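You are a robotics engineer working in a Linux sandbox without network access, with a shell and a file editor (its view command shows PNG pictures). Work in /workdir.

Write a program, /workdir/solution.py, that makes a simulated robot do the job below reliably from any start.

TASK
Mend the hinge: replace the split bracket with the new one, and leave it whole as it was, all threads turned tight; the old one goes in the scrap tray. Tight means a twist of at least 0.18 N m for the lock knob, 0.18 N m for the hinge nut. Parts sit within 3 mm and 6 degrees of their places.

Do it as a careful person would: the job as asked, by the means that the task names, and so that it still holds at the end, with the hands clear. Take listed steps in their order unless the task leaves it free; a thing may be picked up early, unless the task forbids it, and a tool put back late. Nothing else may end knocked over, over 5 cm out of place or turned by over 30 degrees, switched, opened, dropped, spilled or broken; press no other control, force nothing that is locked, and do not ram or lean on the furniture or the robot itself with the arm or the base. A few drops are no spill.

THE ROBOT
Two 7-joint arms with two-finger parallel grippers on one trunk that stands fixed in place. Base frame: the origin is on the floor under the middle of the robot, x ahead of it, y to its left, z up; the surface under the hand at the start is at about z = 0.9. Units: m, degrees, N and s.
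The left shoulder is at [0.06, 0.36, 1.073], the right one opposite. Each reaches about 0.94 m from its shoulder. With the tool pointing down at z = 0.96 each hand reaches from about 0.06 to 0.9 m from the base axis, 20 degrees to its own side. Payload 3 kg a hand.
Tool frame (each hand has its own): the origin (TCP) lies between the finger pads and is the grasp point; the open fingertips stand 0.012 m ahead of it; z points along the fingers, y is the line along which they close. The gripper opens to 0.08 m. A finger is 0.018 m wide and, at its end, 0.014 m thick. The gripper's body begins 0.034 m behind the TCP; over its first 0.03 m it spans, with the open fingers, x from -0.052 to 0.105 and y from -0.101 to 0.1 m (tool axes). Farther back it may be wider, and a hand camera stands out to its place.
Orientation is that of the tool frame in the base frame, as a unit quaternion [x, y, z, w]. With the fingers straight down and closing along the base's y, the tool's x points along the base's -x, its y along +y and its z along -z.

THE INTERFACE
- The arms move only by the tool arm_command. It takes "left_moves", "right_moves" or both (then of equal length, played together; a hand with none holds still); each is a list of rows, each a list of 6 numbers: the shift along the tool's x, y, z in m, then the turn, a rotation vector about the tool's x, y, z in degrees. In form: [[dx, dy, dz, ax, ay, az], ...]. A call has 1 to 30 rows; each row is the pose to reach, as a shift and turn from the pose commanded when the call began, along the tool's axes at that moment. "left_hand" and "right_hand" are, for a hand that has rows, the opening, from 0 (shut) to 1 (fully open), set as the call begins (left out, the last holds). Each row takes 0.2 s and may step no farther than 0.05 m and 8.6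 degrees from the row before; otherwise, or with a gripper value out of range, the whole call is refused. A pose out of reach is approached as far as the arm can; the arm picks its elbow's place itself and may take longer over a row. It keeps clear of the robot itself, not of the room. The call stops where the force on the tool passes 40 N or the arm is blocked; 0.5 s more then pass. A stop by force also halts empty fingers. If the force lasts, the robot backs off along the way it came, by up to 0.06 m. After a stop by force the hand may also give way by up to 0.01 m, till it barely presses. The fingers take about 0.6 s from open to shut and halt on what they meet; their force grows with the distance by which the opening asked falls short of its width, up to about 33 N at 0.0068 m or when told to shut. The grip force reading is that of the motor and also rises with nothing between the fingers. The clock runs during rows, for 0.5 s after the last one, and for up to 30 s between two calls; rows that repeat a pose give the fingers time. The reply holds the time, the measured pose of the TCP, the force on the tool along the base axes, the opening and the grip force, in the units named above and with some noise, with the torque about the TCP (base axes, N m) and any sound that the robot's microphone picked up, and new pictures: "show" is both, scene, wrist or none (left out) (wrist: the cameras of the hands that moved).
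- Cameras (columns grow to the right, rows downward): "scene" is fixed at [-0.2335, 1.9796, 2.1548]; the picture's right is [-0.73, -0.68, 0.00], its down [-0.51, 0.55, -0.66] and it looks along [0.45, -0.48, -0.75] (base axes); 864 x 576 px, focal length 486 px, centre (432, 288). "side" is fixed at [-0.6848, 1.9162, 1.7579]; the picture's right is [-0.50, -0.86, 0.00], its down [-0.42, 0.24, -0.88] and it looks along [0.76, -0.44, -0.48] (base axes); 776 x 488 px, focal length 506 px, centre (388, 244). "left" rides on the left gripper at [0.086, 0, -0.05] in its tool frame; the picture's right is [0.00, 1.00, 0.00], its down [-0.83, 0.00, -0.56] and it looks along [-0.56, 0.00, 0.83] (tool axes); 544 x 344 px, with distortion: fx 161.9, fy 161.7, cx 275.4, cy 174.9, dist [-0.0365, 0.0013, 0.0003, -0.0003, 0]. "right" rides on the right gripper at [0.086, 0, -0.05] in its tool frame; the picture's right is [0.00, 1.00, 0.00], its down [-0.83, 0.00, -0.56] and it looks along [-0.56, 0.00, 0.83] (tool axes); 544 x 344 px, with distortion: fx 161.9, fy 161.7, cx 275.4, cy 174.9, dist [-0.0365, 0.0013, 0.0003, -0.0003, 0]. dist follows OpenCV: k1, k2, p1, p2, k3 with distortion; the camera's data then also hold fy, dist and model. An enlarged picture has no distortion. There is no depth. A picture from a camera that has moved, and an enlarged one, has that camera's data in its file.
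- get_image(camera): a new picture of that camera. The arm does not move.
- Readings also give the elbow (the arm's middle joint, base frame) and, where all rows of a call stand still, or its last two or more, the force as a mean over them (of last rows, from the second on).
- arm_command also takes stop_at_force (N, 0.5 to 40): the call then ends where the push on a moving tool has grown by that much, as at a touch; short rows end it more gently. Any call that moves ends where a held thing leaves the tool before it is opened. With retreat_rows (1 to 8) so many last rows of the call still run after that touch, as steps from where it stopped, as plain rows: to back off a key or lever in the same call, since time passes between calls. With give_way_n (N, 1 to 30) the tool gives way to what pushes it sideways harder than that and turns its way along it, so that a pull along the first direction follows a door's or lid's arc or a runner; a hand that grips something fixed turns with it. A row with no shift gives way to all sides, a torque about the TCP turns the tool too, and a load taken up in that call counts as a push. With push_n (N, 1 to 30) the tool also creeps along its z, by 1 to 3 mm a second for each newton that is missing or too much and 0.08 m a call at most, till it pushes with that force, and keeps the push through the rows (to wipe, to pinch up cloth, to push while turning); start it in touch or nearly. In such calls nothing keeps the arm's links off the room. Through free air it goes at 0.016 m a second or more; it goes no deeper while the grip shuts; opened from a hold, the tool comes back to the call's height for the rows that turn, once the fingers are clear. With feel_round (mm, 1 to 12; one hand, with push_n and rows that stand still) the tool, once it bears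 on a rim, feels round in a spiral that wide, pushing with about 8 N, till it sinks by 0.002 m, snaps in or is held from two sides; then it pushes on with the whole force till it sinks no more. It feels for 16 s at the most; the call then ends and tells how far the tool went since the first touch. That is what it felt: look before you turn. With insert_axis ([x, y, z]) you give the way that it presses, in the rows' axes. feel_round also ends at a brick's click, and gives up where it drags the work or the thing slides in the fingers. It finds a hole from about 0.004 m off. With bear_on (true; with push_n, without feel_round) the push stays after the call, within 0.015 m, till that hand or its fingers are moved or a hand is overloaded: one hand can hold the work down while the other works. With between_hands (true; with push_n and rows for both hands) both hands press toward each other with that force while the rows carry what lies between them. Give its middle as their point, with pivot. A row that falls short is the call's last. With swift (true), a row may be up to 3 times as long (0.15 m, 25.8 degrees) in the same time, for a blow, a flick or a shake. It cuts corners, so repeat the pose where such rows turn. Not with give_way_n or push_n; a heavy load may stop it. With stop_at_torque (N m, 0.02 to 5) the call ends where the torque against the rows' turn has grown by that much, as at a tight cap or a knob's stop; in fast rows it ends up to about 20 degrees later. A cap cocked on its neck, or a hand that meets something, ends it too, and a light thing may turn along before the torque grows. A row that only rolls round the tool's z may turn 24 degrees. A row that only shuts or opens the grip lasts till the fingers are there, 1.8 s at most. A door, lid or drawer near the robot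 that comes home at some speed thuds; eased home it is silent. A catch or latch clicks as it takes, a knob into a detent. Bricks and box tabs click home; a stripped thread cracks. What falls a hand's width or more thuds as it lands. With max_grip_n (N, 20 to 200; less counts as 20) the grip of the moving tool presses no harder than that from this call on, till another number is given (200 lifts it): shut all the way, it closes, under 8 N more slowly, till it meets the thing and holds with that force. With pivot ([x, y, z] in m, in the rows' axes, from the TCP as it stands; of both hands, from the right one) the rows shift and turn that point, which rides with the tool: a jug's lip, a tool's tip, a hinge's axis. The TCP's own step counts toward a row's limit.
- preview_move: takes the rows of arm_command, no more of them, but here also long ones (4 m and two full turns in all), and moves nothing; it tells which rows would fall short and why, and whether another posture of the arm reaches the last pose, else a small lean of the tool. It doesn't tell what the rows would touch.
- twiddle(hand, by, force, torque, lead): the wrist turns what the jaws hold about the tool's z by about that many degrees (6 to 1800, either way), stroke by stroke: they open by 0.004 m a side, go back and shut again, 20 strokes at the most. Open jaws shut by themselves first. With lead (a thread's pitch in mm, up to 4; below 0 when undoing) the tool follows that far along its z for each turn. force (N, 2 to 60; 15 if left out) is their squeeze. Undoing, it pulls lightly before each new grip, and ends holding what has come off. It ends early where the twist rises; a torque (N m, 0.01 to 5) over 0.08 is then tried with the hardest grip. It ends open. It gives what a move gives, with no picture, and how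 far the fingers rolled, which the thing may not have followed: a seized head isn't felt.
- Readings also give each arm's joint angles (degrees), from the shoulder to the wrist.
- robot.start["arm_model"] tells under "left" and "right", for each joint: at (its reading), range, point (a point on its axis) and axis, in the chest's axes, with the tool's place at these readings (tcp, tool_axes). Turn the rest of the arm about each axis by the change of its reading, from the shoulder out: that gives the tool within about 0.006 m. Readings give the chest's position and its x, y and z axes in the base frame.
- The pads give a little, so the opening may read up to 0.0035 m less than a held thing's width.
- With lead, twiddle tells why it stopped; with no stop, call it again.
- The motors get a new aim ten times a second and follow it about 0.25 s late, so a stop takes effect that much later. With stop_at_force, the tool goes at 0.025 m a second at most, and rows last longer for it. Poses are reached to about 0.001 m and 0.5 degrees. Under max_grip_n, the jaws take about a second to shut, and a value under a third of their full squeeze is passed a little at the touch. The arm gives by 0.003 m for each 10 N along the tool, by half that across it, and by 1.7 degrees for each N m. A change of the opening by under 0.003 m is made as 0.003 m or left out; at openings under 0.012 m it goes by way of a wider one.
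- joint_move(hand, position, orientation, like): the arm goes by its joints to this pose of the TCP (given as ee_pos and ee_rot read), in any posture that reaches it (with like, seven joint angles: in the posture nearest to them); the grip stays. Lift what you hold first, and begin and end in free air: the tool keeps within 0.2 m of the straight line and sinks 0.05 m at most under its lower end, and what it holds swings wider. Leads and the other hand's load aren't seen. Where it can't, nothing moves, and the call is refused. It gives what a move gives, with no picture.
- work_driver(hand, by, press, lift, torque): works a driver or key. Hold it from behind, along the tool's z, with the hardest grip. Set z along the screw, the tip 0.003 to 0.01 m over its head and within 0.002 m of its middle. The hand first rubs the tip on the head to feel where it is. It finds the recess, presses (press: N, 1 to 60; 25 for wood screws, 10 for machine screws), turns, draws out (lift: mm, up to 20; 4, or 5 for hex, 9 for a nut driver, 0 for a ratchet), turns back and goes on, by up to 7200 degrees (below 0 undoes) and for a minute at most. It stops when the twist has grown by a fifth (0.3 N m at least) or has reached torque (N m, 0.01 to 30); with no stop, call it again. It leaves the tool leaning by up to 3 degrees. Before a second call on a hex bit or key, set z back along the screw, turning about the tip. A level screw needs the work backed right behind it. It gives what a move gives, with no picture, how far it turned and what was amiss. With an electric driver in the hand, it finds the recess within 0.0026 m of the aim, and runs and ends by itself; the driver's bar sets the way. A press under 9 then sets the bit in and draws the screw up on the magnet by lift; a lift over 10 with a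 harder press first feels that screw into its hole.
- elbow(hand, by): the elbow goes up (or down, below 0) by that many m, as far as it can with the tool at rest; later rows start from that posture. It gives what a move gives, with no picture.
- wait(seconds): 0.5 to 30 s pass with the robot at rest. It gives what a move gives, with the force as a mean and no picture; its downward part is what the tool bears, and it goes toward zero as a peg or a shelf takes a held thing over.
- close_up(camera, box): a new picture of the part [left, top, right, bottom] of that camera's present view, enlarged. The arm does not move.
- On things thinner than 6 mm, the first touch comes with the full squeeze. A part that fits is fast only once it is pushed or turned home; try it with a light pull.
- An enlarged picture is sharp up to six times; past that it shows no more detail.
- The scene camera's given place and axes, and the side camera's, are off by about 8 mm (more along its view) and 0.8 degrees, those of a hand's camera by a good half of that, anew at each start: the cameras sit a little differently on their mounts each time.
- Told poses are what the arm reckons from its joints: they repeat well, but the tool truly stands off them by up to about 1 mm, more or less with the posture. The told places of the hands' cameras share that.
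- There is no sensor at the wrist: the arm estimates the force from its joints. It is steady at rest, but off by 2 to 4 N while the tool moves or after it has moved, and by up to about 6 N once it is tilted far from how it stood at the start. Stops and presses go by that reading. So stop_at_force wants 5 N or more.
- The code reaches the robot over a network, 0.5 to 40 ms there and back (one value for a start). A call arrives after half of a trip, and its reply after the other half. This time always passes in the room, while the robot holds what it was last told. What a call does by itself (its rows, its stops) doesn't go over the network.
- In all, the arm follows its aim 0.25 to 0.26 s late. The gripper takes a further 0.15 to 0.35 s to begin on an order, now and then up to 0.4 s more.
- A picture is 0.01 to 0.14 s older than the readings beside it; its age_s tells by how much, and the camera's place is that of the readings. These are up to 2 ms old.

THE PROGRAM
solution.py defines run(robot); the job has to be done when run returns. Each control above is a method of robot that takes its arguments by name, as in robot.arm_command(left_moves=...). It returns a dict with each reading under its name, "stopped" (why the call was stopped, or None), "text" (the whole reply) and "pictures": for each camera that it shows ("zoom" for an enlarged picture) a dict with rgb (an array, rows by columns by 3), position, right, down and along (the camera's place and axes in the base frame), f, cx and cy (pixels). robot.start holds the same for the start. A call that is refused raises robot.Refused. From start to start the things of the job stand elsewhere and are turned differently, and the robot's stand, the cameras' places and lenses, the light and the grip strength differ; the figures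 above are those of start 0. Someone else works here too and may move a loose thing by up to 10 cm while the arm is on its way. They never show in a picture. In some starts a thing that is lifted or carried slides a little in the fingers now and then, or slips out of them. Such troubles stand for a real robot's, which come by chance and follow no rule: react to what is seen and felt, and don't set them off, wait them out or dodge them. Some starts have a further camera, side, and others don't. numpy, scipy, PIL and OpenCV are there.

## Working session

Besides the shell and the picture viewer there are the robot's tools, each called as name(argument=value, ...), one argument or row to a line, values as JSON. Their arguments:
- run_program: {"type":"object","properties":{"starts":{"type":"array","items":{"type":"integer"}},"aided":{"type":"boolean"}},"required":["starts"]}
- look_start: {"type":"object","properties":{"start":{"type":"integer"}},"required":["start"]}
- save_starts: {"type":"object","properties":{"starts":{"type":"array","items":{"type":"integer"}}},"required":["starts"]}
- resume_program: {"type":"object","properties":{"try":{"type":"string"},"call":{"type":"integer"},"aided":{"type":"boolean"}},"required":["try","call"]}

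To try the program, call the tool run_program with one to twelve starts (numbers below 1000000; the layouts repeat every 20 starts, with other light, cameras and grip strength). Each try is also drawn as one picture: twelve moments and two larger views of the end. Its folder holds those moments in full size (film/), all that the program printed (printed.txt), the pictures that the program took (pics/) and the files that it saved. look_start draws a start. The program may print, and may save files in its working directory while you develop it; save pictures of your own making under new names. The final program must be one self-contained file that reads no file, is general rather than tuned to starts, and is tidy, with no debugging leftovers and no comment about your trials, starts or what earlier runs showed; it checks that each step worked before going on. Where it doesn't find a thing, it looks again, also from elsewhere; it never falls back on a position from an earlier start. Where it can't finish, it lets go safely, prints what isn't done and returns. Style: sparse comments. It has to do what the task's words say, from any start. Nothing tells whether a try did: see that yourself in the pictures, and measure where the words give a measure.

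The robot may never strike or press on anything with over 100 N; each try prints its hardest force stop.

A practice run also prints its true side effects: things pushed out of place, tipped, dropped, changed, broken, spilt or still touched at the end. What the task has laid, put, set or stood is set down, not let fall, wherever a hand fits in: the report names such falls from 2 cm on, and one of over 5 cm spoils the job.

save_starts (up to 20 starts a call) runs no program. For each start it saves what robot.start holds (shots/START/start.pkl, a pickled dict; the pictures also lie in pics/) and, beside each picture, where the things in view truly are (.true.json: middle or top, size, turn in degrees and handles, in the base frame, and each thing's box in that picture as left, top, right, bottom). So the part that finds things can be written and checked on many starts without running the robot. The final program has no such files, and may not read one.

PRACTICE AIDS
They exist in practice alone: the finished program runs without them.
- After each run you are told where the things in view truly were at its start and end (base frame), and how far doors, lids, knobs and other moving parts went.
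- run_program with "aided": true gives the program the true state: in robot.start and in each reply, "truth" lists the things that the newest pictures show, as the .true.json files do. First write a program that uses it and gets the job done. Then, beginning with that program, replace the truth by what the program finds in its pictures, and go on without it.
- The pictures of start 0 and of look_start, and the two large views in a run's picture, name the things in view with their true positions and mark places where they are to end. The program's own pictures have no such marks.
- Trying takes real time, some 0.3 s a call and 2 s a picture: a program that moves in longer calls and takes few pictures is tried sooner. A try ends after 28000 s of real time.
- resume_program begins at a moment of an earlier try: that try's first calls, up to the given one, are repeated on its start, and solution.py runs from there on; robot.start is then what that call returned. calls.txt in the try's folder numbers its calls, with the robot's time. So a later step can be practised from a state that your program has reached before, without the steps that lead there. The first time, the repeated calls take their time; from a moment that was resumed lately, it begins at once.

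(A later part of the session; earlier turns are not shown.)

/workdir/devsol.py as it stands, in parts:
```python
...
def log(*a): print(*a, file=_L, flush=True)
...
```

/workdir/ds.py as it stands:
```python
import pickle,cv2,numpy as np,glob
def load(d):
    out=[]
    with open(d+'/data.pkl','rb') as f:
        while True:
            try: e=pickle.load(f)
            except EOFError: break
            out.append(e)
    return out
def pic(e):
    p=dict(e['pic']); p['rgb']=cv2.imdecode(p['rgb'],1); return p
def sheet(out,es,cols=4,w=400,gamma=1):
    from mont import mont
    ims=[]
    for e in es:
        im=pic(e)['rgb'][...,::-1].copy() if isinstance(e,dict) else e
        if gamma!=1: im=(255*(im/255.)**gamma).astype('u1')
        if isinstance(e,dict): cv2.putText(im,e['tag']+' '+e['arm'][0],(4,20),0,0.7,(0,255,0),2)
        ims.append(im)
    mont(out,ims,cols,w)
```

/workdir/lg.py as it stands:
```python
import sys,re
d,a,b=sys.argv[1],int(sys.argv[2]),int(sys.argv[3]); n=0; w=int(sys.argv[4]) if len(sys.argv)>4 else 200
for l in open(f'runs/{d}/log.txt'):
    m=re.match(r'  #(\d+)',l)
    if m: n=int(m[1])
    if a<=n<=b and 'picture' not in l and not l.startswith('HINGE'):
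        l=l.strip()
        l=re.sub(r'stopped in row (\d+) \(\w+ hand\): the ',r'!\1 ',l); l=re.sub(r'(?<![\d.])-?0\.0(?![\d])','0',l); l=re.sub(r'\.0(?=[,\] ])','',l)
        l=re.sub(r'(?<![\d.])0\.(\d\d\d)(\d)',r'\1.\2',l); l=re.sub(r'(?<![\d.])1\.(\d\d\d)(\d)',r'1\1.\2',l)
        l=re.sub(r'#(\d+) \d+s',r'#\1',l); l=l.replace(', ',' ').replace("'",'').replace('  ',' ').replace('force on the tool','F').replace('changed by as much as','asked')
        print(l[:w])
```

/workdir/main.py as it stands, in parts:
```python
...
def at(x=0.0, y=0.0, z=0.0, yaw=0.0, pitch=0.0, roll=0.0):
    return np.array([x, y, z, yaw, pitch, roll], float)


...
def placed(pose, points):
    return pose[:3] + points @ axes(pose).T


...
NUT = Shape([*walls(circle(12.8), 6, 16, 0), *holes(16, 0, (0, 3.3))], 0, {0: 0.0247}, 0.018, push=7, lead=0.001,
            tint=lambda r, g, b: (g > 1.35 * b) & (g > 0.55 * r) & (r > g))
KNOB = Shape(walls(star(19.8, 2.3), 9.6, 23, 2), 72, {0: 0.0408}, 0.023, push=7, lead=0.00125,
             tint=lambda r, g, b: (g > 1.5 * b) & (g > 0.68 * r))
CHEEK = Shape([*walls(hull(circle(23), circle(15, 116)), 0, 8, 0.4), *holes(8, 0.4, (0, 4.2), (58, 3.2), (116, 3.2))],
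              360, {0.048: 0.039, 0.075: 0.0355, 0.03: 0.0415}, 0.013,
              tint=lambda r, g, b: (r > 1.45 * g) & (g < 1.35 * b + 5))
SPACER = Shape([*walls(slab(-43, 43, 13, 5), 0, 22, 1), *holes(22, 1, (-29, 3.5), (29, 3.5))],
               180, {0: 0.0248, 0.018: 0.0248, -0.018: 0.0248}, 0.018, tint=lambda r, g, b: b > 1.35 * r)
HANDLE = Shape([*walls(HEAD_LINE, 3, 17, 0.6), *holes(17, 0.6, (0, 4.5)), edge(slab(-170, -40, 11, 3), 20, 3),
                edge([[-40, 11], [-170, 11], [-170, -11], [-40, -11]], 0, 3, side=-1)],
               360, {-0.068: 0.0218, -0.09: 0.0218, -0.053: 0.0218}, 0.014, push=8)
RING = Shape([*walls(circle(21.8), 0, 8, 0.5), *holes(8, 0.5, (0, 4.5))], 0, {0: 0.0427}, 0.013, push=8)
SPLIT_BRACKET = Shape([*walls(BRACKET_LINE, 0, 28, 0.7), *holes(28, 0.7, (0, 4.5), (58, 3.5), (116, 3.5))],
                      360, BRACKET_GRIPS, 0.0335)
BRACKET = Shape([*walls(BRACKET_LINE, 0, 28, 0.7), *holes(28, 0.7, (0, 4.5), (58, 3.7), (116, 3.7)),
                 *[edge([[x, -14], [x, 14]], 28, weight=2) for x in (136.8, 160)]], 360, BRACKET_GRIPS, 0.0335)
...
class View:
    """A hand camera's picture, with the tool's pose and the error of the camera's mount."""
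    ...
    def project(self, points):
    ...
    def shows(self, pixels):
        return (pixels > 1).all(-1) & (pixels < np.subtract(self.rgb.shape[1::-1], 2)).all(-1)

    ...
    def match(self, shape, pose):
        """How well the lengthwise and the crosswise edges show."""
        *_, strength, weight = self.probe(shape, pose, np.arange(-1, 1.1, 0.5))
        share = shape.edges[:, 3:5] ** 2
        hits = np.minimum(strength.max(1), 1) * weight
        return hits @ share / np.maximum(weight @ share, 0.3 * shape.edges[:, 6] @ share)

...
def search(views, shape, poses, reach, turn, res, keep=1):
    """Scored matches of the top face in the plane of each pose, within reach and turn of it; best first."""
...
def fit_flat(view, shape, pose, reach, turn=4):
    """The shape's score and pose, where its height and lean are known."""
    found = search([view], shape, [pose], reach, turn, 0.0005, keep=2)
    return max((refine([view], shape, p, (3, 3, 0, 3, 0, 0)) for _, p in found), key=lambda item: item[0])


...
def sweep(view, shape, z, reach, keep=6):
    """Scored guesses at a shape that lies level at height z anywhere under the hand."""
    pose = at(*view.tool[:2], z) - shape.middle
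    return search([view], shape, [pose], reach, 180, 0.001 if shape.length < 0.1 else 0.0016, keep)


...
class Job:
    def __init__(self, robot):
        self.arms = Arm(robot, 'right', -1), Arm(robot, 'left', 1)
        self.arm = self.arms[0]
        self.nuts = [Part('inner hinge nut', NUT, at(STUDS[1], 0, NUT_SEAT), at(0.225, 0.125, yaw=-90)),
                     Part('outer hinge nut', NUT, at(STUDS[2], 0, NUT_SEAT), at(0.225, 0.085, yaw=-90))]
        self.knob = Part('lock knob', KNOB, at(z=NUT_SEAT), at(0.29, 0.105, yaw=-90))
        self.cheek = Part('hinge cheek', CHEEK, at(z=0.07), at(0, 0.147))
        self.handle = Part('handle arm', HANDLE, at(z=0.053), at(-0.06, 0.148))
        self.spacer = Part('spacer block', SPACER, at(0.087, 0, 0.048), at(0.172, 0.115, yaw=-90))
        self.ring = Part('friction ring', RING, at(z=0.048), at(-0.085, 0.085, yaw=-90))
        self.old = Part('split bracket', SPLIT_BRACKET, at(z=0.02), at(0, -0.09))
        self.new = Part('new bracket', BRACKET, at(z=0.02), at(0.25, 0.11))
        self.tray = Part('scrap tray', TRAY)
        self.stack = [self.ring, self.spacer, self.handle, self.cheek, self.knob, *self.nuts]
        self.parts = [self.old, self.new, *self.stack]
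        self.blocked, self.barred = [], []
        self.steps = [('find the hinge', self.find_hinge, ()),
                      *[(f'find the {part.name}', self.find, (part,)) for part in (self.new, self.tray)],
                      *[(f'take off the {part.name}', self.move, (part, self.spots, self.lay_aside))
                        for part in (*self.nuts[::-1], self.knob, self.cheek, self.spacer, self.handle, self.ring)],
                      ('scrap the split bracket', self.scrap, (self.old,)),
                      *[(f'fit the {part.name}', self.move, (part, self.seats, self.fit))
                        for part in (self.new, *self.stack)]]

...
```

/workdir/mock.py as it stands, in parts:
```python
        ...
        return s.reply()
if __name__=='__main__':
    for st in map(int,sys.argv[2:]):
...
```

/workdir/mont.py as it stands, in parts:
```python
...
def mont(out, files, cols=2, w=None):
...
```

run_program(
  starts=[10,11,12,13,14,15,16,17],
  aided=true,
)

```text
start 10: the program ran to its end; ended at 855 s after 535 calls; force stops 1, the hardest at 40 N; side effects: none; picture: runs/010_start10/film.png
truly, at the start (base frame, m): bracket middle [0.494, 0.295, 0.914], turned 45.0 degrees; spacer block middle [0.555, 0.047, 0.959], turned -90.0 degrees; handle arm middle [0.555, -0.114, 0.963], turned -90.0 degrees; hinge cheek middle [0.555, 0.014, 0.974], turned -90.0 degrees; lock knob middle [0.555, -0.042, 0.99], turned -90.0 degrees; hinge nut middle [0.555, 0.018, 0.986], turned -90.0 degrees; hinge nut middle [0.555, 0.076, 0.986], turned -90.0 degrees; split bracket middle [0.555, 0.037, 0.934], turned -90.0 degrees; hinge scrap top [0.49, -0.39, 0.904], turned -90.0 degrees; hinge stand middle [0.555, 0.015, 0.943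], turned -90.0 degrees; scrap tray middle [0.49, -0.39, 0.915], turned -90.0 degrees; sanding block middle [0.72, -0.3, 0.915], turned -10.0 degrees; cracked cart bracket middle [0.73, 0.251, 0.919], turned -82.0 degrees; black filler strip middle [0.75, -0.196, 0.907], turned 9.0 degrees; black filler strip middle [0.75, -0.174, 0.907], turned 6.0 degrees; black filler strip middle [0.75, -0.152, 0.907], turned 3.0 degrees
truly, at the end (base frame, m): 
truly, parts that move: vice jaw slides from 0 (shut) to 80 (open) mm: 0 at the start, 0 to 0 on the way, 0 at the end; vice screw bar turns from 0 (shut) to 200 (open) degrees: 0 at the start, 0 to 0 on the way, 0 at the end
t 855 nut:FAIL nut:ok1 knob:ok1 chee:ok3 bloc:FAIL arm:FAIL ring:FAIL brac:ok2

start 11: the program ran to its end; ended at 1160 s after 784 calls; force stops 0; side effects: none; picture: runs/010_start11/film.png
truly, at the start (base frame, m): bracket middle [0.478, 0.469, 0.914], turned -135.0 degrees; friction ring middle [0.505, 0.01, 0.952], turned -90.0 degrees; spacer block middle [0.505, 0.097, 0.959], turned -90.0 degrees; handle arm middle [0.505, -0.064, 0.963], turned -90.0 degrees; hinge cheek middle [0.505, 0.064, 0.974], turned -90.0 degrees; lock knob middle [0.505, 0.008, 0.99], turned -90.0 degrees; hinge nut middle [0.505, 0.068, 0.986], turned -90.0 degrees; hinge nut middle [0.505, 0.126, 0.986], turned -90.0 degrees; split bracket middle [0.505, 0.087, 0.934], turned -90.0 degrees; hinge scrap top [0.44, -0.34, 0.904], turned -90.0 degrees; sanding block middle [0.67, -0.25, 0.915], turned -10.0 degrees; black filler strip middle [0.7, -0.146, 0.907], turned 9.0 degrees; black filler strip middle [0.7, -0.124, 0.907], turned 6.0 degrees; black filler strip middle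 [0.7, -0.102, 0.907], turned 3.0 degrees; hinge stand middle [0.505, 0.065, 0.943], turned -90.0 degrees; cracked cart bracket middle [0.68, 0.301, 0.919], turned -82.0 degrees
truly, at the end (base frame, m): bracket middle [0.478, 0.469, 0.914], turned -135.0 degrees; friction ring middle [0.455, -0.014, 0.912], turned -74.0 degrees; spacer block middle [0.391, 0.182, 0.911], turned 180.0 degrees; handle arm middle [0.356, -0.123, 0.91], turned -90.0 degrees; hinge cheek middle [0.337, 0.061, 0.904], turned -74.0 degrees; lock knob middle [0.41, 0.305, 0.914], turned 166.0 degrees; split bracket middle [0.442, -0.342, 0.918], turned -90.0 degrees; hinge scrap top [0.44, -0.34, 0.904], turned -90.0 degrees; scrap tray middle [0.44, -0.34, 0.915], turned -90.0 degrees; vice jaw middle [0.373, 0.825, 0.977], slid to 0.0 (shut 0.0, open 0.08); vice screw bar middle [0.262, 0.825, 0.952], turned to 0.0 degrees (shut 0.0, open 200.0); centre punch middle [0.648, 0.55, 0.906], turned -10.0 degrees; burred long bolt middle [0.68, 0.49, 0.906], turned 5.0 degrees
truly, parts that move: vice jaw slides from 0 (shut) to 80 (open) mm: 0 at the start, 0 to 0 on the way, 0 at the end; vice screw bar turns from 0 (shut) to 200 (open) degrees: 0 at the start, 0 to 0 on the way, 0 at the end
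t 1160 nut:ok1 nut:ok1 knob:FAIL chee:ok13 bloc:ok7 arm:ok2 ring:FAIL brac:ok2

start 12: the program ran to its end; ended at 760 s after 503 calls; force stops 0; side effects: none; picture: runs/010_start12/film.png
truly, at the start (base frame, m): bracket middle [0.57, 0.475, 0.914], turned 96.0 degrees; friction ring middle [0.605, 0.06, 0.952], turned -90.0 degrees; spacer block middle [0.605, 0.147, 0.959], turned -90.0 degrees; handle arm middle [0.605, -0.014, 0.963], turned -90.0 degrees; hinge cheek middle [0.605, 0.114, 0.974], turned -90.0 degrees; lock knob middle [0.605, 0.058, 0.99], turned -90.0 degrees; hinge nut middle [0.605, 0.118, 0.986], turned -90.0 degrees; hinge nut middle [0.605, 0.176, 0.986], turned -90.0 degrees; split bracket middle [0.605, 0.137, 0.934], turned -90.0 degrees; hinge scrap top [0.54, -0.29, 0.904], turned -90.0 degrees; hinge stand middle [0.605, 0.115, 0.943], turned -90.0 degrees; scrap tray middle [0.54, -0.29, 0.915], turned -90.0 degrees; sanding block middle [0.77, -0.2, 0.915], turned -10.0 degrees; black filler strip middle [0.8, -0.096, 0.907], turned 9.0 degrees; black filler strip middle [0.8, -0.074, 0.907], turned 6.0 degrees; black filler strip middle [0.8, -0.052, 0.907], turned 3.0 degrees
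truly, at the end (base frame, m): bracket middle [0.57, 0.475, 0.914], turned 96.0 degrees; friction ring middle [0.459, -0.144, 0.904], turned -165.0 degrees; spacer block middle [0.49, 0.232, 0.911], turned 180.0 degrees; handle arm middle [0.517, -0.015, 0.91], turned -90.0 degrees; hinge cheek middle [0.459, -0.007, 0.904], turned -90.0 degrees; lock knob middle [0.498, 0.347, 0.911], turned -108.0 degrees; hinge nut middle [0.559, 0.116, 0.91], turned 23.0 degrees; hinge nut middle [0.572, 0.176, 0.922], turned 19.0 degrees; split bracket middle [0.542, -0.291, 0.918], turned -90.0 degrees; hinge scrap top [0.54, -0.29, 0.904], turned -90.0 degrees; scrap tray middle [0.54, -0.29, 0.915], turned -90.0 degrees; vice screw bar middle [0.362, 0.875, 0.952], turned to 0.0 degrees (shut 0.0, open 200.0); vice jaw middle [0.473, 0.875, 0.977], slid to 0.0 (shut 0.0, open 0.08)
truly, parts that move: vice screw bar turns from 0 (shut) to 200 (open) degrees: 0 at the start, 0 to 0 on the way, 0 at the end; vice jaw slides from 0 (shut) to 80 (open) mm: 0 at the start, 0 to 0 on the way, 0 at the end
t 760 nut:FAIL nut:FAIL knob:ok1 chee:ok6 bloc:ok1 arm:ok2 ring:ok1 brac:ok1

start 13: the program ran to its end; ended at 263 s after 240 calls; force stops 0; side effects: none; picture: runs/010_start13/film.png
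truly, at the start (base frame, m): bracket middle [0.596, 0.352, 0.914], turned -66.0 degrees; friction ring middle [0.655, -0.04, 0.952], turned -90.0 degrees; spacer block middle [0.655, 0.047, 0.959], turned -90.0 degrees; handle arm middle [0.655, -0.113, 0.963], turned -90.0 degrees; hinge cheek middle [0.655, 0.014, 0.974], turned -90.0 degrees; lock knob middle [0.655, -0.041, 0.99], turned -90.0 degrees; hinge nut middle [0.655, 0.018, 0.986], turned -90.0 degrees; hinge nut middle [0.655, 0.076, 0.986], turned -90.0 degrees; split bracket middle [0.655, 0.037, 0.934], turned -90.0 degrees; hinge scrap top [0.59, -0.39, 0.904], turned -90.0 degrees; scrap tray middle [0.59, -0.39, 0.915], turned -90.0 degrees; sanding block middle [0.82, -0.3, 0.915], turned -10.0 degrees; black filler strip middle [0.85, -0.196, 0.907], turned 9.0 degrees; black filler strip middle [0.85, -0.174, 0.907], turned 6.0 degrees; hinge stand middle [0.655, 0.015, 0.943], turned -90.0 degrees; pale plywood board middle [0.85, -0.163, 0.903], turned -90.0 degrees
truly, at the end (base frame, m): bracket middle [0.596, 0.352, 0.914], turned -66.0 degrees; friction ring middle [0.655, -0.04, 0.952], turned -90.0 degrees; spacer block middle [0.655, 0.047, 0.959], turned -90.0 degrees; handle arm middle [0.655, -0.113, 0.963], turned -90.0 degrees; hinge cheek middle [0.655, 0.014, 0.974], turned -90.0 degrees; lock knob middle [0.655, -0.041, 0.99], turned -90.0 degrees; hinge nut middle [0.655, 0.018, 0.986], turned -90.0 degrees; hinge nut middle [0.655, 0.076, 0.986], turned -90.0 degrees; split bracket middle [0.655, 0.037, 0.934], turned -90.0 degrees; hinge scrap top [0.59, -0.39, 0.904], turned -90.0 degrees; vice screw bar middle [0.412, 0.775, 0.952], turned to 0.0 degrees (shut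 0.0, open 200.0); vice jaw middle [0.523, 0.775, 0.977], slid to 0.0 (shut 0.0, open 0.08); scrap tray middle [0.59, -0.39, 0.915], turned -90.0 degrees
truly, parts that move: vice screw bar turns from 0 (shut) to 200 (open) degrees: 0 at the start, 0 to 0 on the way, 0 at the end; vice jaw slides from 0 (shut) to 80 (open) mm: 0 at the start, 0 to 0 on the way, 0 at the end
t 263 hing:FAIL brac:CRASH tray:CRASH nut:CRASH nut:CRASH knob:CRASH chee:CRASH bloc:CRASH arm:CRASH ring:CRASH brac:CRASH

start 14: the program ran to its end; ended at 692 s after 469 calls; force stops 0; side effects: hinge thumb1 on the floor; picture: runs/010_start14/film.png
truly, at the start (base frame, m): bracket middle [0.569, 0.468, 0.914], turned 61.0 degrees; friction ring middle [0.655, 0.06, 0.952], turned -90.0 degrees; spacer block middle [0.655, 0.147, 0.959], turned -90.0 degrees; handle arm middle [0.655, -0.014, 0.963], turned -90.0 degrees; hinge cheek middle [0.655, 0.114, 0.974], turned -90.0 degrees; lock knob middle [0.655, 0.058, 0.99], turned -90.0 degrees; hinge nut middle [0.655, 0.118, 0.986], turned -90.0 degrees; hinge nut middle [0.655, 0.176, 0.986], turned -90.0 degrees; split bracket middle [0.655, 0.137, 0.934], turned -90.0 degrees; hinge scrap top [0.59, -0.29, 0.904], turned -90.0 degrees; scrap tray middle [0.59, -0.29, 0.915], turned -90.0 degrees; hinge stand middle [0.655, 0.115, 0.943], turned -90.0 degrees; sanding block middle [0.82, -0.2, 0.915], turned -10.0 degrees; black filler strip middle [0.85, -0.096, 0.907], turned 9.0 degrees; black filler strip middle [0.85, -0.074, 0.907], turned 6.0 degrees; black filler strip middle [0.85, -0.052, 0.907], turned 3.0 degrees
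truly, at the end (base frame, m): bracket middle [0.569, 0.468, 0.914], turned 61.0 degrees; friction ring middle [0.591, -0.366, 0.936], turned -90.0 degrees; spacer block middle [0.539, 0.23, 0.911], turned 180.0 degrees; handle arm middle [0.655, -0.087, 0.959], turned -90.0 degrees; hinge cheek middle [0.508, 0.113, 0.904], turned -90.0 degrees; lock knob middle [0.549, -0.001, 0.911], turned 43.0 degrees; hinge nut middle [0.528, 0.284, 0.908], turned 160.0 degrees; split bracket middle [0.591, -0.292, 0.918], turned -90.0 degrees; hinge scrap top [0.59, -0.29, 0.904], turned -90.0 degrees; vice screw bar middle [0.412, 0.875, 0.952], turned to 0.0 degrees (shut 0.0, open 200.0); scrap tray middle [0.59, -0.29, 0.915], turned -90.0 degrees
truly, parts that move: vice screw bar turns from 0 (shut) to 200 (open) degrees: 0 at the start, 0 to 0 on the way, 0 at the end; vice jaw slides from 0 (shut) to 80 (open) mm: 0 at the start, 0 to 0 on the way, 0 at the end; welder switch turns from -25 (shut) to 25 (open) degrees: -25 at the start, -25 to -25 on the way, -25 at the end
t 692 nut:FAIL nut:ok1 knob:FAIL chee:ok3 bloc:ok1 arm:FAIL ring:FAIL brac:ok1

start 15: the program ran to its end; ended at 844 s after 566 calls; force stops 0; side effects: none; picture: runs/010_start15/film.png
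truly, at the start (base frame, m): bracket middle [0.57, 0.301, 0.914], turned 40.0 degrees; friction ring middle [0.655, -0.09, 0.952], turned -90.0 degrees; spacer block middle [0.655, -0.003, 0.959], turned -90.0 degrees; handle arm middle [0.655, -0.163, 0.963], turned -90.0 degrees; hinge cheek middle [0.655, -0.036, 0.974], turned -90.0 degrees; lock knob middle [0.655, -0.091, 0.99], turned -90.0 degrees; hinge nut middle [0.655, -0.032, 0.986], turned -90.0 degrees; hinge nut middle [0.655, 0.026, 0.986], turned -90.0 degrees; split bracket middle [0.655, -0.013, 0.934], turned -90.0 degrees; hinge scrap top [0.59, -0.44, 0.904], turned -90.0 degrees; scrap tray middle [0.59, -0.44, 0.915], turned -90.0 degrees; cracked cart bracket middle [0.83, 0.201, 0.919], turned -82.0 degrees; hinge stand middle [0.655, -0.035, 0.943], turned -90.0 degrees; burred long bolt middle [0.83, 0.39, 0.906], turned 5.0 degrees; sanding block middle [0.82, -0.35, 0.915], turned -10.0 degrees; centre punch middle [0.798, 0.45, 0.906], turned -10.0 degrees
truly, at the end (base frame, m): 
truly, parts that move: vice screw bar turns from 0 (shut) to 200 (open) degrees: 0 at the start, 0 to 0 on the way, 0 at the end; vice jaw slides from 0 (shut) to 80 (open) mm: 0 at the start, 0 to 0 on the way, 0 at the end
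t 844 nut:ok2 nut:ok1 knob:FAIL chee:FAIL bloc:ok1 arm:FAIL ring:ok3 brac:ok1

start 16: the program ran to its end; ended at 1467 s after 956 calls; force stops 1, the hardest at 40 N; side effects: hinge arm on the floor; hinge cheek on the floor; picture: runs/010_start16/film.png
truly, at the start (base frame, m): bracket middle [0.342, 0.447, 0.914], turned -77.0 degrees; spacer block middle [0.455, 0.147, 0.959], turned -90.0 degrees; handle arm middle [0.455, -0.014, 0.963], turned -90.0 degrees; hinge cheek middle [0.455, 0.114, 0.974], turned -90.0 degrees; lock knob middle [0.455, 0.058, 0.99], turned -90.0 degrees; hinge nut middle [0.455, 0.118, 0.986], turned -90.0 degrees; hinge nut middle [0.455, 0.176, 0.986], turned -90.0 degrees; split bracket middle [0.455, 0.137, 0.934], turned -90.0 degrees; hinge scrap top [0.39, -0.29, 0.904], turned -90.0 degrees; black filler strip middle [0.65, -0.096, 0.907], turned 9.0 degrees; black filler strip middle [0.65, -0.074, 0.907], turned 6.0 degrees; black filler strip middle [0.65, -0.052, 0.907], turned 3.0 degrees; pale plywood board middle [0.65, -0.063, 0.903], turned -90.0 degrees; black filler strip middle [0.65, -0.03, 0.907], turned 0.0 degrees; sanding block middle [0.62, -0.2, 0.915], turned -10.0 degrees; cracked cart bracket middle [0.63, 0.351, 0.919], turned -82.0 degrees
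truly, at the end (base frame, m): bracket middle [0.342, 0.447, 0.914], turned -77.0 degrees; friction ring middle [0.371, -0.025, 0.904], turned -13.0 degrees; spacer block middle [0.536, 0.179, 0.913], turned -89.0 degrees; handle arm middle [0.323, -0.026, 0.01], turned -63.0 degrees; hinge cheek middle [0.25, -0.095, 0.037], turned -19.0 degrees; lock knob middle [0.51, 0.331, 0.911], turned -31.0 degrees; hinge nut middle [0.318, 0.148, 0.908], turned 81.0 degrees; split bracket middle [0.393, -0.29, 0.918], turned -89.0 degrees; hinge scrap top [0.39, -0.29, 0.904], turned -90.0 degrees; scrap tray middle [0.39, -0.29, 0.915], turned -90.0 degrees; centre punch middle [0.598, 0.6, 0.906], turned -10.0 degrees; burred long bolt middle [0.63, 0.54, 0.906], turned 5.0 degrees; vice jaw middle [0.323, 0.875, 0.977], slid to 0.0 (shut 0.0, open 0.08); cracked cart bracket middle [0.63, 0.351, 0.919], turned -82.0 degrees
truly, parts that move: vice jaw slides from 0 (shut) to 80 (open) mm: 0 at the start, 0 to 0 on the way, 0 at the end; welder switch turns from -25 (shut) to 25 (open) degrees: -25 at the start, -25 to -25 on the way, -25 at the end; vice screw bar turns from 0 (shut) to 200 (open) degrees: 0 at the start, 0 to 0 on the way, 0 at the end
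t 1467 nut:FAIL nut:FAIL knob:ok2 chee:ok6 bloc:FAIL arm:FAIL ring:ok1 brac:ok1

start 17: the program ran to its end; ended at 987 s after 681 calls; force stops 0; side effects: hinge cheek on the floor; picture: runs/010_start17/film.png
truly, at the start (base frame, m): bracket middle [0.5, 0.429, 0.914], turned 65.0 degrees; spacer block middle [0.605, 0.097, 0.959], turned -90.0 degrees; handle arm middle [0.605, -0.064, 0.963], turned -90.0 degrees; hinge cheek middle [0.605, 0.064, 0.974], turned -90.0 degrees; lock knob middle [0.605, 0.008, 0.99], turned -90.0 degrees; hinge nut middle [0.605, 0.068, 0.986], turned -90.0 degrees; hinge nut middle [0.605, 0.126, 0.986], turned -90.0 degrees; split bracket middle [0.605, 0.087, 0.934], turned -90.0 degrees; hinge scrap top [0.54, -0.34, 0.904], turned -90.0 degrees; scrap tray middle [0.54, -0.34, 0.915], turned -90.0 degrees; hinge stand middle [0.605, 0.065, 0.943], turned -90.0 degrees
truly, at the end (base frame, m): bracket middle [0.5, 0.429, 0.914], turned 65.0 degrees; friction ring middle [0.554, -0.035, 0.912], turned 9.0 degrees; spacer block middle [0.419, 0.119, 0.911], turned -55.0 degrees; handle arm middle [0.444, -0.068, 0.91], turned -105.0 degrees; hinge cheek middle [0.287, 0.096, 0.004], turned -68.0 degrees; lock knob middle [0.498, 0.279, 0.911], turned -36.0 degrees; hinge nut middle [0.459, 0.174, 0.908], turned 22.0 degrees; hinge nut middle [0.522, 0.236, 0.908], turned 38.0 degrees; split bracket middle [0.542, -0.342, 0.918], turned -90.0 degrees; hinge scrap top [0.54, -0.34, 0.904], turned -90.0 degrees; scrap tray middle [0.54, -0.34, 0.915], turned -90.0 degrees; vice screw bar middle [0.362, 0.825, 0.952], turned to 0.0 degrees (shut 0.0, open 200.0); vice jaw middle [0.473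, 0.825, 0.977], slid to 0.0 (shut 0.0, open 0.08)
truly, parts that move: vice screw bar turns from 0 (shut) to 200 (open) degrees: 0 at the start, 0 to 0 on the way, 0 at the end; vice jaw slides from 0 (shut) to 80 (open) mm: 0 at the start, 0 to 0 on the way, 0 at the end
t 987 nut:ok1 nut:ok3 knob:ok1 chee:ok3 bloc:FAIL arm:FAIL ring:FAIL brac:ok1
```

```bash
cd /workdir; cat > dr.py <<'E'
import sys,re,glob
rows={}
for f in sorted(glob.glob(f'runs/{sys.argv[1]}_*/log.txt')):
    st=f.split('start')[1].split('/')[0]; d=None
    for l in open(f):
        if l.startswith('DROP'): d=re.sub(r'[\[\].]','',' '.join(l.split('at',1)[1].split())).replace('yaw','y').replace('tilt','T').replace('  ',' '); nm=l.split(' at')[0].split()[-1]
        if l.startswith('RESULT') and d: rows.setdefault(nm,[]).append('%s:%s %s'%(st,d,re.search(r'ok\d+|FAIL|CRASH',l)[0])); d=None
for k,v in rows.items(): print(k,'|'.join(v))
E
python3 dr.py 010; grep -E "CAL|MISH|FAIL" runs/010_start13/log.txt | head -8 | cut -c1-160
```

```text
nut 10:126 65 110 -> 152 51 7 y -670 T 180 FAIL|10: 57 12 109 -> unseen ok1|11:117 69 110 -> 117 69 8 y 190 T 0 ok1|11: 57 27 110 -> 63 68 8 y 290 T 0 ok1|12:116 32 110 -> 117 32 23 y 190 T 0 FAIL|12: 58 46 110 -> 55 48 11 y 320 T 40 FAIL|14:117 5 110 -> 601 341 -887 y 70 T 91 FAIL|14: 59 11 110 -> 58 10 86 y 200 T 2 ok1|15:116 61 110 -> 116 62 8 y 210 T 0 ok2|15: 58 16 110 -> 58 16 86 y 210 T 0 ok1|16:115 14 111 -> 126 142 9 y 1630 T 180 FAIL|16: 58 43 109 -> 64 46 12 y 550 T 66 FAIL|17:116 10 110 -> 116 10 86 y 190 T 2 ok1|17: 58 51 110 -> 57 50 8 y 210 T 0 ok3
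knob 10: 6 85 95 -> unseen ok1|11: 1 59 95 -> 5 77 14 y 1500 T 41 FAIL|12: 1 14 95 -> 1 16 91 y 1260 T 0 ok1|14: 1 50 95 -> -16 68 19 y 1360 T 90 FAIL|15:-0 88 95 -> -1 76 16 y 1670 T 48 FAIL|16:47 25 95 -> -108 180 11 y -1250 T 180 ok2|17: 1 67 95 -> 1 68 11 y 1280 T 0 ok1
cheek 10:-7 56 96 -> unseen ok3|11: 0 47 95 -> 54 53 11 y -860 T 23 ok13|12:-33 41 95 -> 30 95 5 y -830 T 180 ok6|14: 0 57 96 -> 40 76 10 y -710 T 19 ok3|15: 0 66 95 -> 55 58 11 y -960 T 21 FAIL|16:-15 17 95 -> 45 40 17 y -970 T 26 ok6|17: 1 17 95 -> 58 93 4 y -830 T 180 ok3
block 10:129 -5 94 -> unseen FAIL|11:97 13 95 -> 123 108 11 y -860 T 0 ok7|12:87 0 92 -> 87 -0 60 y -900 T 0 ok1|14:86 0 86 -> 88 -0 59 y -900 T 0 ok1|15:88 1 85 -> 87 -0 59 y -900 T 0 ok1|16:124 -47 94 -> 120 -81 13 y -890 T 90 FAIL|17:102 20 96 -> 100 79 11 y -740 T 180 FAIL
arm 10:-4 10 95 -> unseen FAIL|11:-10 25 95 -> -83 99 10 y -1100 T 180 ok2|12: 0 49 95 -> -68 67 15 y -1000 T 21 ok2|14: 0 0 97 -> -72 -0 63 y -900 T 0 FAIL|15:-2 11 95 -> -72 -20 50 y -1190 T 33 FAIL|16: 0 23 95 -> -69 77 11 y -860 T 180 FAIL|17:-16 39 95 -> -88 77 18 y -1040 T 90 FAIL
ring 10:-12 13 94 -> unseen FAIL|11:-28 27 96 -> -25 26 34 y -510 T 59 FAIL|12: 1 0 85 -> -0 1 52 y -900 T 0 ok1|15:-15 13 95 -> -49 57 11 y 380 T 161 ok3|16:-0 -0 85 -> 1 0 52 y -880 T 0 ok1|17:-7 8 95 -> -44 35 18 y 70 T 180 FAIL
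bracket 10:-0 -0 95 -> unseen ok2|11:-30 4 95 -> 52 98 18 y -1030 T 168 ok2|12:-1 -0 95 -> 77 -0 34 y -900 T 0 ok1|14: 6 0 73 -> 78 -0 34 y -900 T 0 ok1|15: 0 -0 93 -> unseen ok1|16:-0 -1 58 -> 77 0 35 y -900 T 0 ok1|17: 0 0 62 -> 77 -1 34 y -900 T 0 ok1
CAL right False [0. 0. 0. 0. 0. 0.] None
CAL right False [0. 0. 0. 0. 0. 0.] None
CAL right False [0. 0. 0. 0. 0. 0.] None
CAL right False [0. 0. 0. 0. 0. 0.] None
CAL right False [0. 0. 0. 0. 0. 0.] None
CAL right False [0. 0. 0. 0. 0. 0.] None
CAL right False [0. 0. 0. 0. 0. 0.] None
CAL right False [0. 0. 0. 0. 0. 0.] None
```

```bash
cd /workdir && python3 lg.py 010_start13 1 22 150 | head -14; python3 - <<'E'
import ds
es=ds.load('runs/010_start13')
ds.sheet('v/a.png',es[:8],4,300,0.8)
E
```

```text
#1 l 9r [136.1 258.7 72.2 0 0 -13.1] -> [359.3 519.7 1200.2 | 13.1 -0.1 0.1] w80 F [0 0 3] M0.09
#2 r 11r [-126.8 333.1 93.4 0 0 0.9] -> [686.7 048.9 1084.1 | -0.8 0.1 0] w80 F [0 0 0] M0.07
#4 r 4r [0.6 -25.2 -40 0 0 0] -> [685.4 023.0 1124.1 | -0.8 0.1 0] w80 F [0 0 0] M0.06
#6 r 5r [52.1 35.6 27.6 0 -20 0] -> [634.1 059.7 1096.4 | -1.2 -20 0.1] w80 F [1 1 1] M-0.03
#8 r 5r [30.8 0 49.9 0 20 0] -> [622.0 059.8 1039.0 | -1 -0.1 -0.1] w80 F [1 1 0] M0.06
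#10 r 1r [0 0 -21 0 0 0] -> [622.5 059.5 1059.5 | -1 -0.1 -0.1] w80 F [0 1 -1] M0.13
#11 r 7r [-34 36 -14 0 0 -90] {swift: 1} -> [657.0 095.5 1074.1 | 89.2 0 0] w80 F [0 0 0] M0.12
#13 r 8r [36 -34 35 0 0 -90] {swift: 1} -> [689.6 058.7 1038.9 | 179 0.1 0.1] w80 F [1 0 1] M0.21
#15 r 1r [0 0 -21 0 0 0] -> [690.2 058.1 1059.9 | 179 0.1 0.1] w80 F [0 0 0] M0.20
#16 r 4r [-70 0 -14 0 0 0] -> [620.1 060.0 1073.8 | 179 0.1 0.1] w80 F [0 0 1] M0.23
#18 r 4r [-50 0 -30 0 0 0] -> [570.2 061.0 1104.1 | 179 0.1 0.1] w80 F [0 1 1] M0.02
CAL right False [0. 0. 0. 0. 0. 0.] None
#20 r 9r [106.7 12 18 0 0 161.2] {swift: 1} -> [677.0 046.8 1084.9 | 17.7 0.1 0] w80 F [0 0 0] M0.14
#21 r 3r [-10.8 -5.1 2 0 0 17.9] {swift: 1} -> [687.9 045.9 1083.4 | -0.1 0.1 0] w80 F [0 1 1] M-0.06
```

View /workdir/v/a.png

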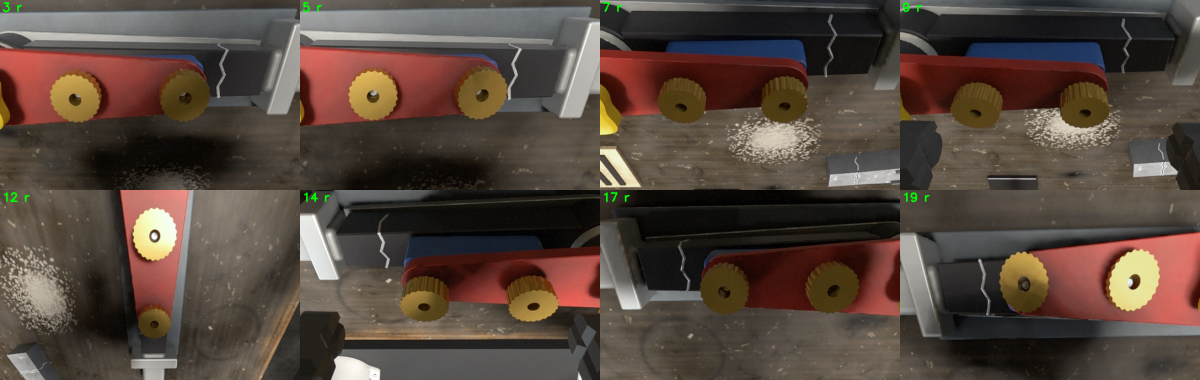

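```bash
cd /workdir && cat > t.py <<'E'
import ds
from main import *
np.set_printoptions(precision=4,suppress=True,linewidth=200)
es=ds.load('runs/010_start13')[:8]
for e in es:
    v=View(ds.pic(e),e['tool'],np.zeros(6))
    print([('%.2f'%s,np.round((p-q)[:2]*1000,1).tolist()) for q in (at(.655,.018,.978),at(.655,.076,.978)) for s,p in [fit_flat(v,NUT,q,.02)]], e['pic']['f'])
E
python3 t.py; grep -c CAL runs/010_start13/log.txt; python3 - <<'E'
import json,numpy as np,cv2
from main import *
class R: pass
r=R(); 
import glob
d='runs/010_start13/pics/000_'
for n,p in (('right',0),('left',0)):
    j=json.load(open(d+n+'.json')); j['rgb']=cv2.imread(d+n+'.png')[...,::-1]
    tool=at(*(np.array(j['position'])+[.086,0,-.05])); v=View(j,tool,np.zeros(6))
    print(n,[('%.2f'%s,p[:2].round(3).tolist()) for s,p in sweep(v,NUT,.978,.4)[:3]])
E
```

```text
[('0.70', [-4.8, 0.7]), ('0.56', [-5.2, 4.5])] 463.9
[('0.72', [-5.2, 2.4]), ('0.76', [-5.1, 5.3])] 574.8
[('0.83', [-5.4, 0.7]), ('0.79', [-5.2, 3.3])] 502.1
[('0.51', [2.9, -2.0]), ('0.57', [3.8, 3.5])] 460.8
[('0.73', [-2.2, -7.8]), ('0.87', [-2.1, -3.7])] 306.7
[('0.51', [-4.2, -6.1]), ('0.60', [-3.5, -0.0])] 458.5
[('0.56', [4.5, -5.4]), ('0.61', [4.9, -1.4])] 425.7
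[('0.66', [8.4, -5.6]), ('0.70', [8.7, -1.7])] 415.5
10
right [('1.14', [0.656, 0.035]), ('1.10', [0.657, 0.097]), ('0.44', [0.726, -0.221])]
left [('1.19', [0.647, 0.076]), ('1.18', [0.647, 0.019]), ('0.57', [0.735, 0.595])]
```

```bash
cd /workdir && for f in runs/00[5-8]_*/log.txt; do grep -E "left the tool|SLIP|slip|LOST" $f | head -3 | cut -c1-90 | sed "s|^|${f:5:11} |"; done | head -30; echo; for s in 10 11 12 14 15 16 17; do grep "held thing left" runs/010_start$s/log.txt | cut -c1-110 | sed "s/^/$s/"; done
```

```text
007_start0/  544 l STOP t 184.3 p [0.5291, 0.0201, 1.0253] yaw 6.3 F [1.1, -0.5, 1.9] M 0.11 w 0.0 24.
007_start15 1906 l STOP t 745.3 p [0.6259, 0.0264, 1.0262] yaw 45.5 F [-2.0, -2.4, 2.0] M 0.06 w 0.0 3
007_start7/  973 r STOP t 334.6 p [0.5045, -0.0645, 1.0041] yaw 90.2 F [-0.4, -0.4, -1.0] M -0.01 w 0.
007_start7/  973 r lifted handle t 334.6 p [0.5045, -0.0645, 1.0041] yaw 90.2 F [-0.4, -0.4, -1.0] M -

15  #100 160s r 4r [51.2, 0.0, -51.2, 0.0, 0.0, 0.0]  -> [0.5931 0.0247 1.0184 | 177.2 44.9 0.3] w0.0 F [-2.0, 1
```

```bash
cd /workdir && cat > fails.py <<'E'
import ds,re,glob,pickle
from main import *
NAMES={'new bracket':'bracket'}
SH={'hinge nut':NUT,'lock knob':KNOB,'hinge cheek':CHEEK,'spacer block':SPACER,'handle arm':HANDLE,'friction ring':RING,'split bracket':SPLIT_BRACKET,'bracket':BRACKET}
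def cases(run):
    out=[]
    for d in sorted(glob.glob(f'runs/{run}_start*')):
        es=ds.load(d); n=0; cur=None
        for l in open(d+'/log.txt'):
            m=re.match(r'  #(\d+)',l)
            if m: n=int(m[1])
            if cur and (l.startswith('TAKE') or l.startswith('RAKE') or l.startswith('RESULT')):
                cur['es']=[e for e in es if cur['n']<e['n']<=n]; cur=None
            if l.startswith('DROP') and 'unseen' not in l:
                v=[float(x) for x in re.findall(r'-?\d+\.?\d*',l.split(' at ')[1])]
                name=l[5:].split(' at ')[0].replace('inner ','').replace('outer ',''); name=NAMES.get(name,name)
                H=[e for e in es if e['n']>n][0]['hinge']
                cur=dict(run=d[5:].replace('_start','/'),name=name,n=n,hinge=H,at=placed(H,np.array(v[:3])/1000),true=placed(H,np.array(v[3:6])/1000),yaw=v[6],tilt=v[7]); out.append(cur)
    return out
if __name__=='__main__':
    C=[c for c in cases('010') if c['true'][2]>.8]; pickle.dump(C,open('cases.pkl','wb')); ims=[]
    for c in C:
        if 30<c['tilt']<170 or (c['tilt']>170 and SH[c['name']].lead) or (c['true'][2]-.9>.016 and c['true'][2]<.94 and c['name'] in('hinge nut','friction ring')):
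            best=[]
            for e in c['es']:
                v=View(ds.pic(e),e['tool'],e['mount']); p=v.project(c['true']); sc=v.picture['f']/np.linalg.norm(v.eye-c['true'])
                if v.shows(p): best.append((sc,p,v))
            for sc,p,v in best[:1]+best[-1:]:
                h=sc*(SH[c['name']].length/2+.015); k=100/h
                im=cv2.warpAffine(v.picture['rgb'],np.array([[k,0,100-k*p[0]],[0,k,100-k*p[1]]]),(200,200))[...,::-1].copy()
                im=(255*(im/255)**.75).astype('u1'); cv2.putText(im,'%s %s %d'%(c['run'][4:],c['name'].split()[1],c['tilt']),(2,14),0,.5,(0,255,0),1); ims.append(im)
    from mont import mont
    mont('v/a.png',ims,7,180); print(len(C),len(ims))
E
python3 fails.py
```

```text
46 32
```

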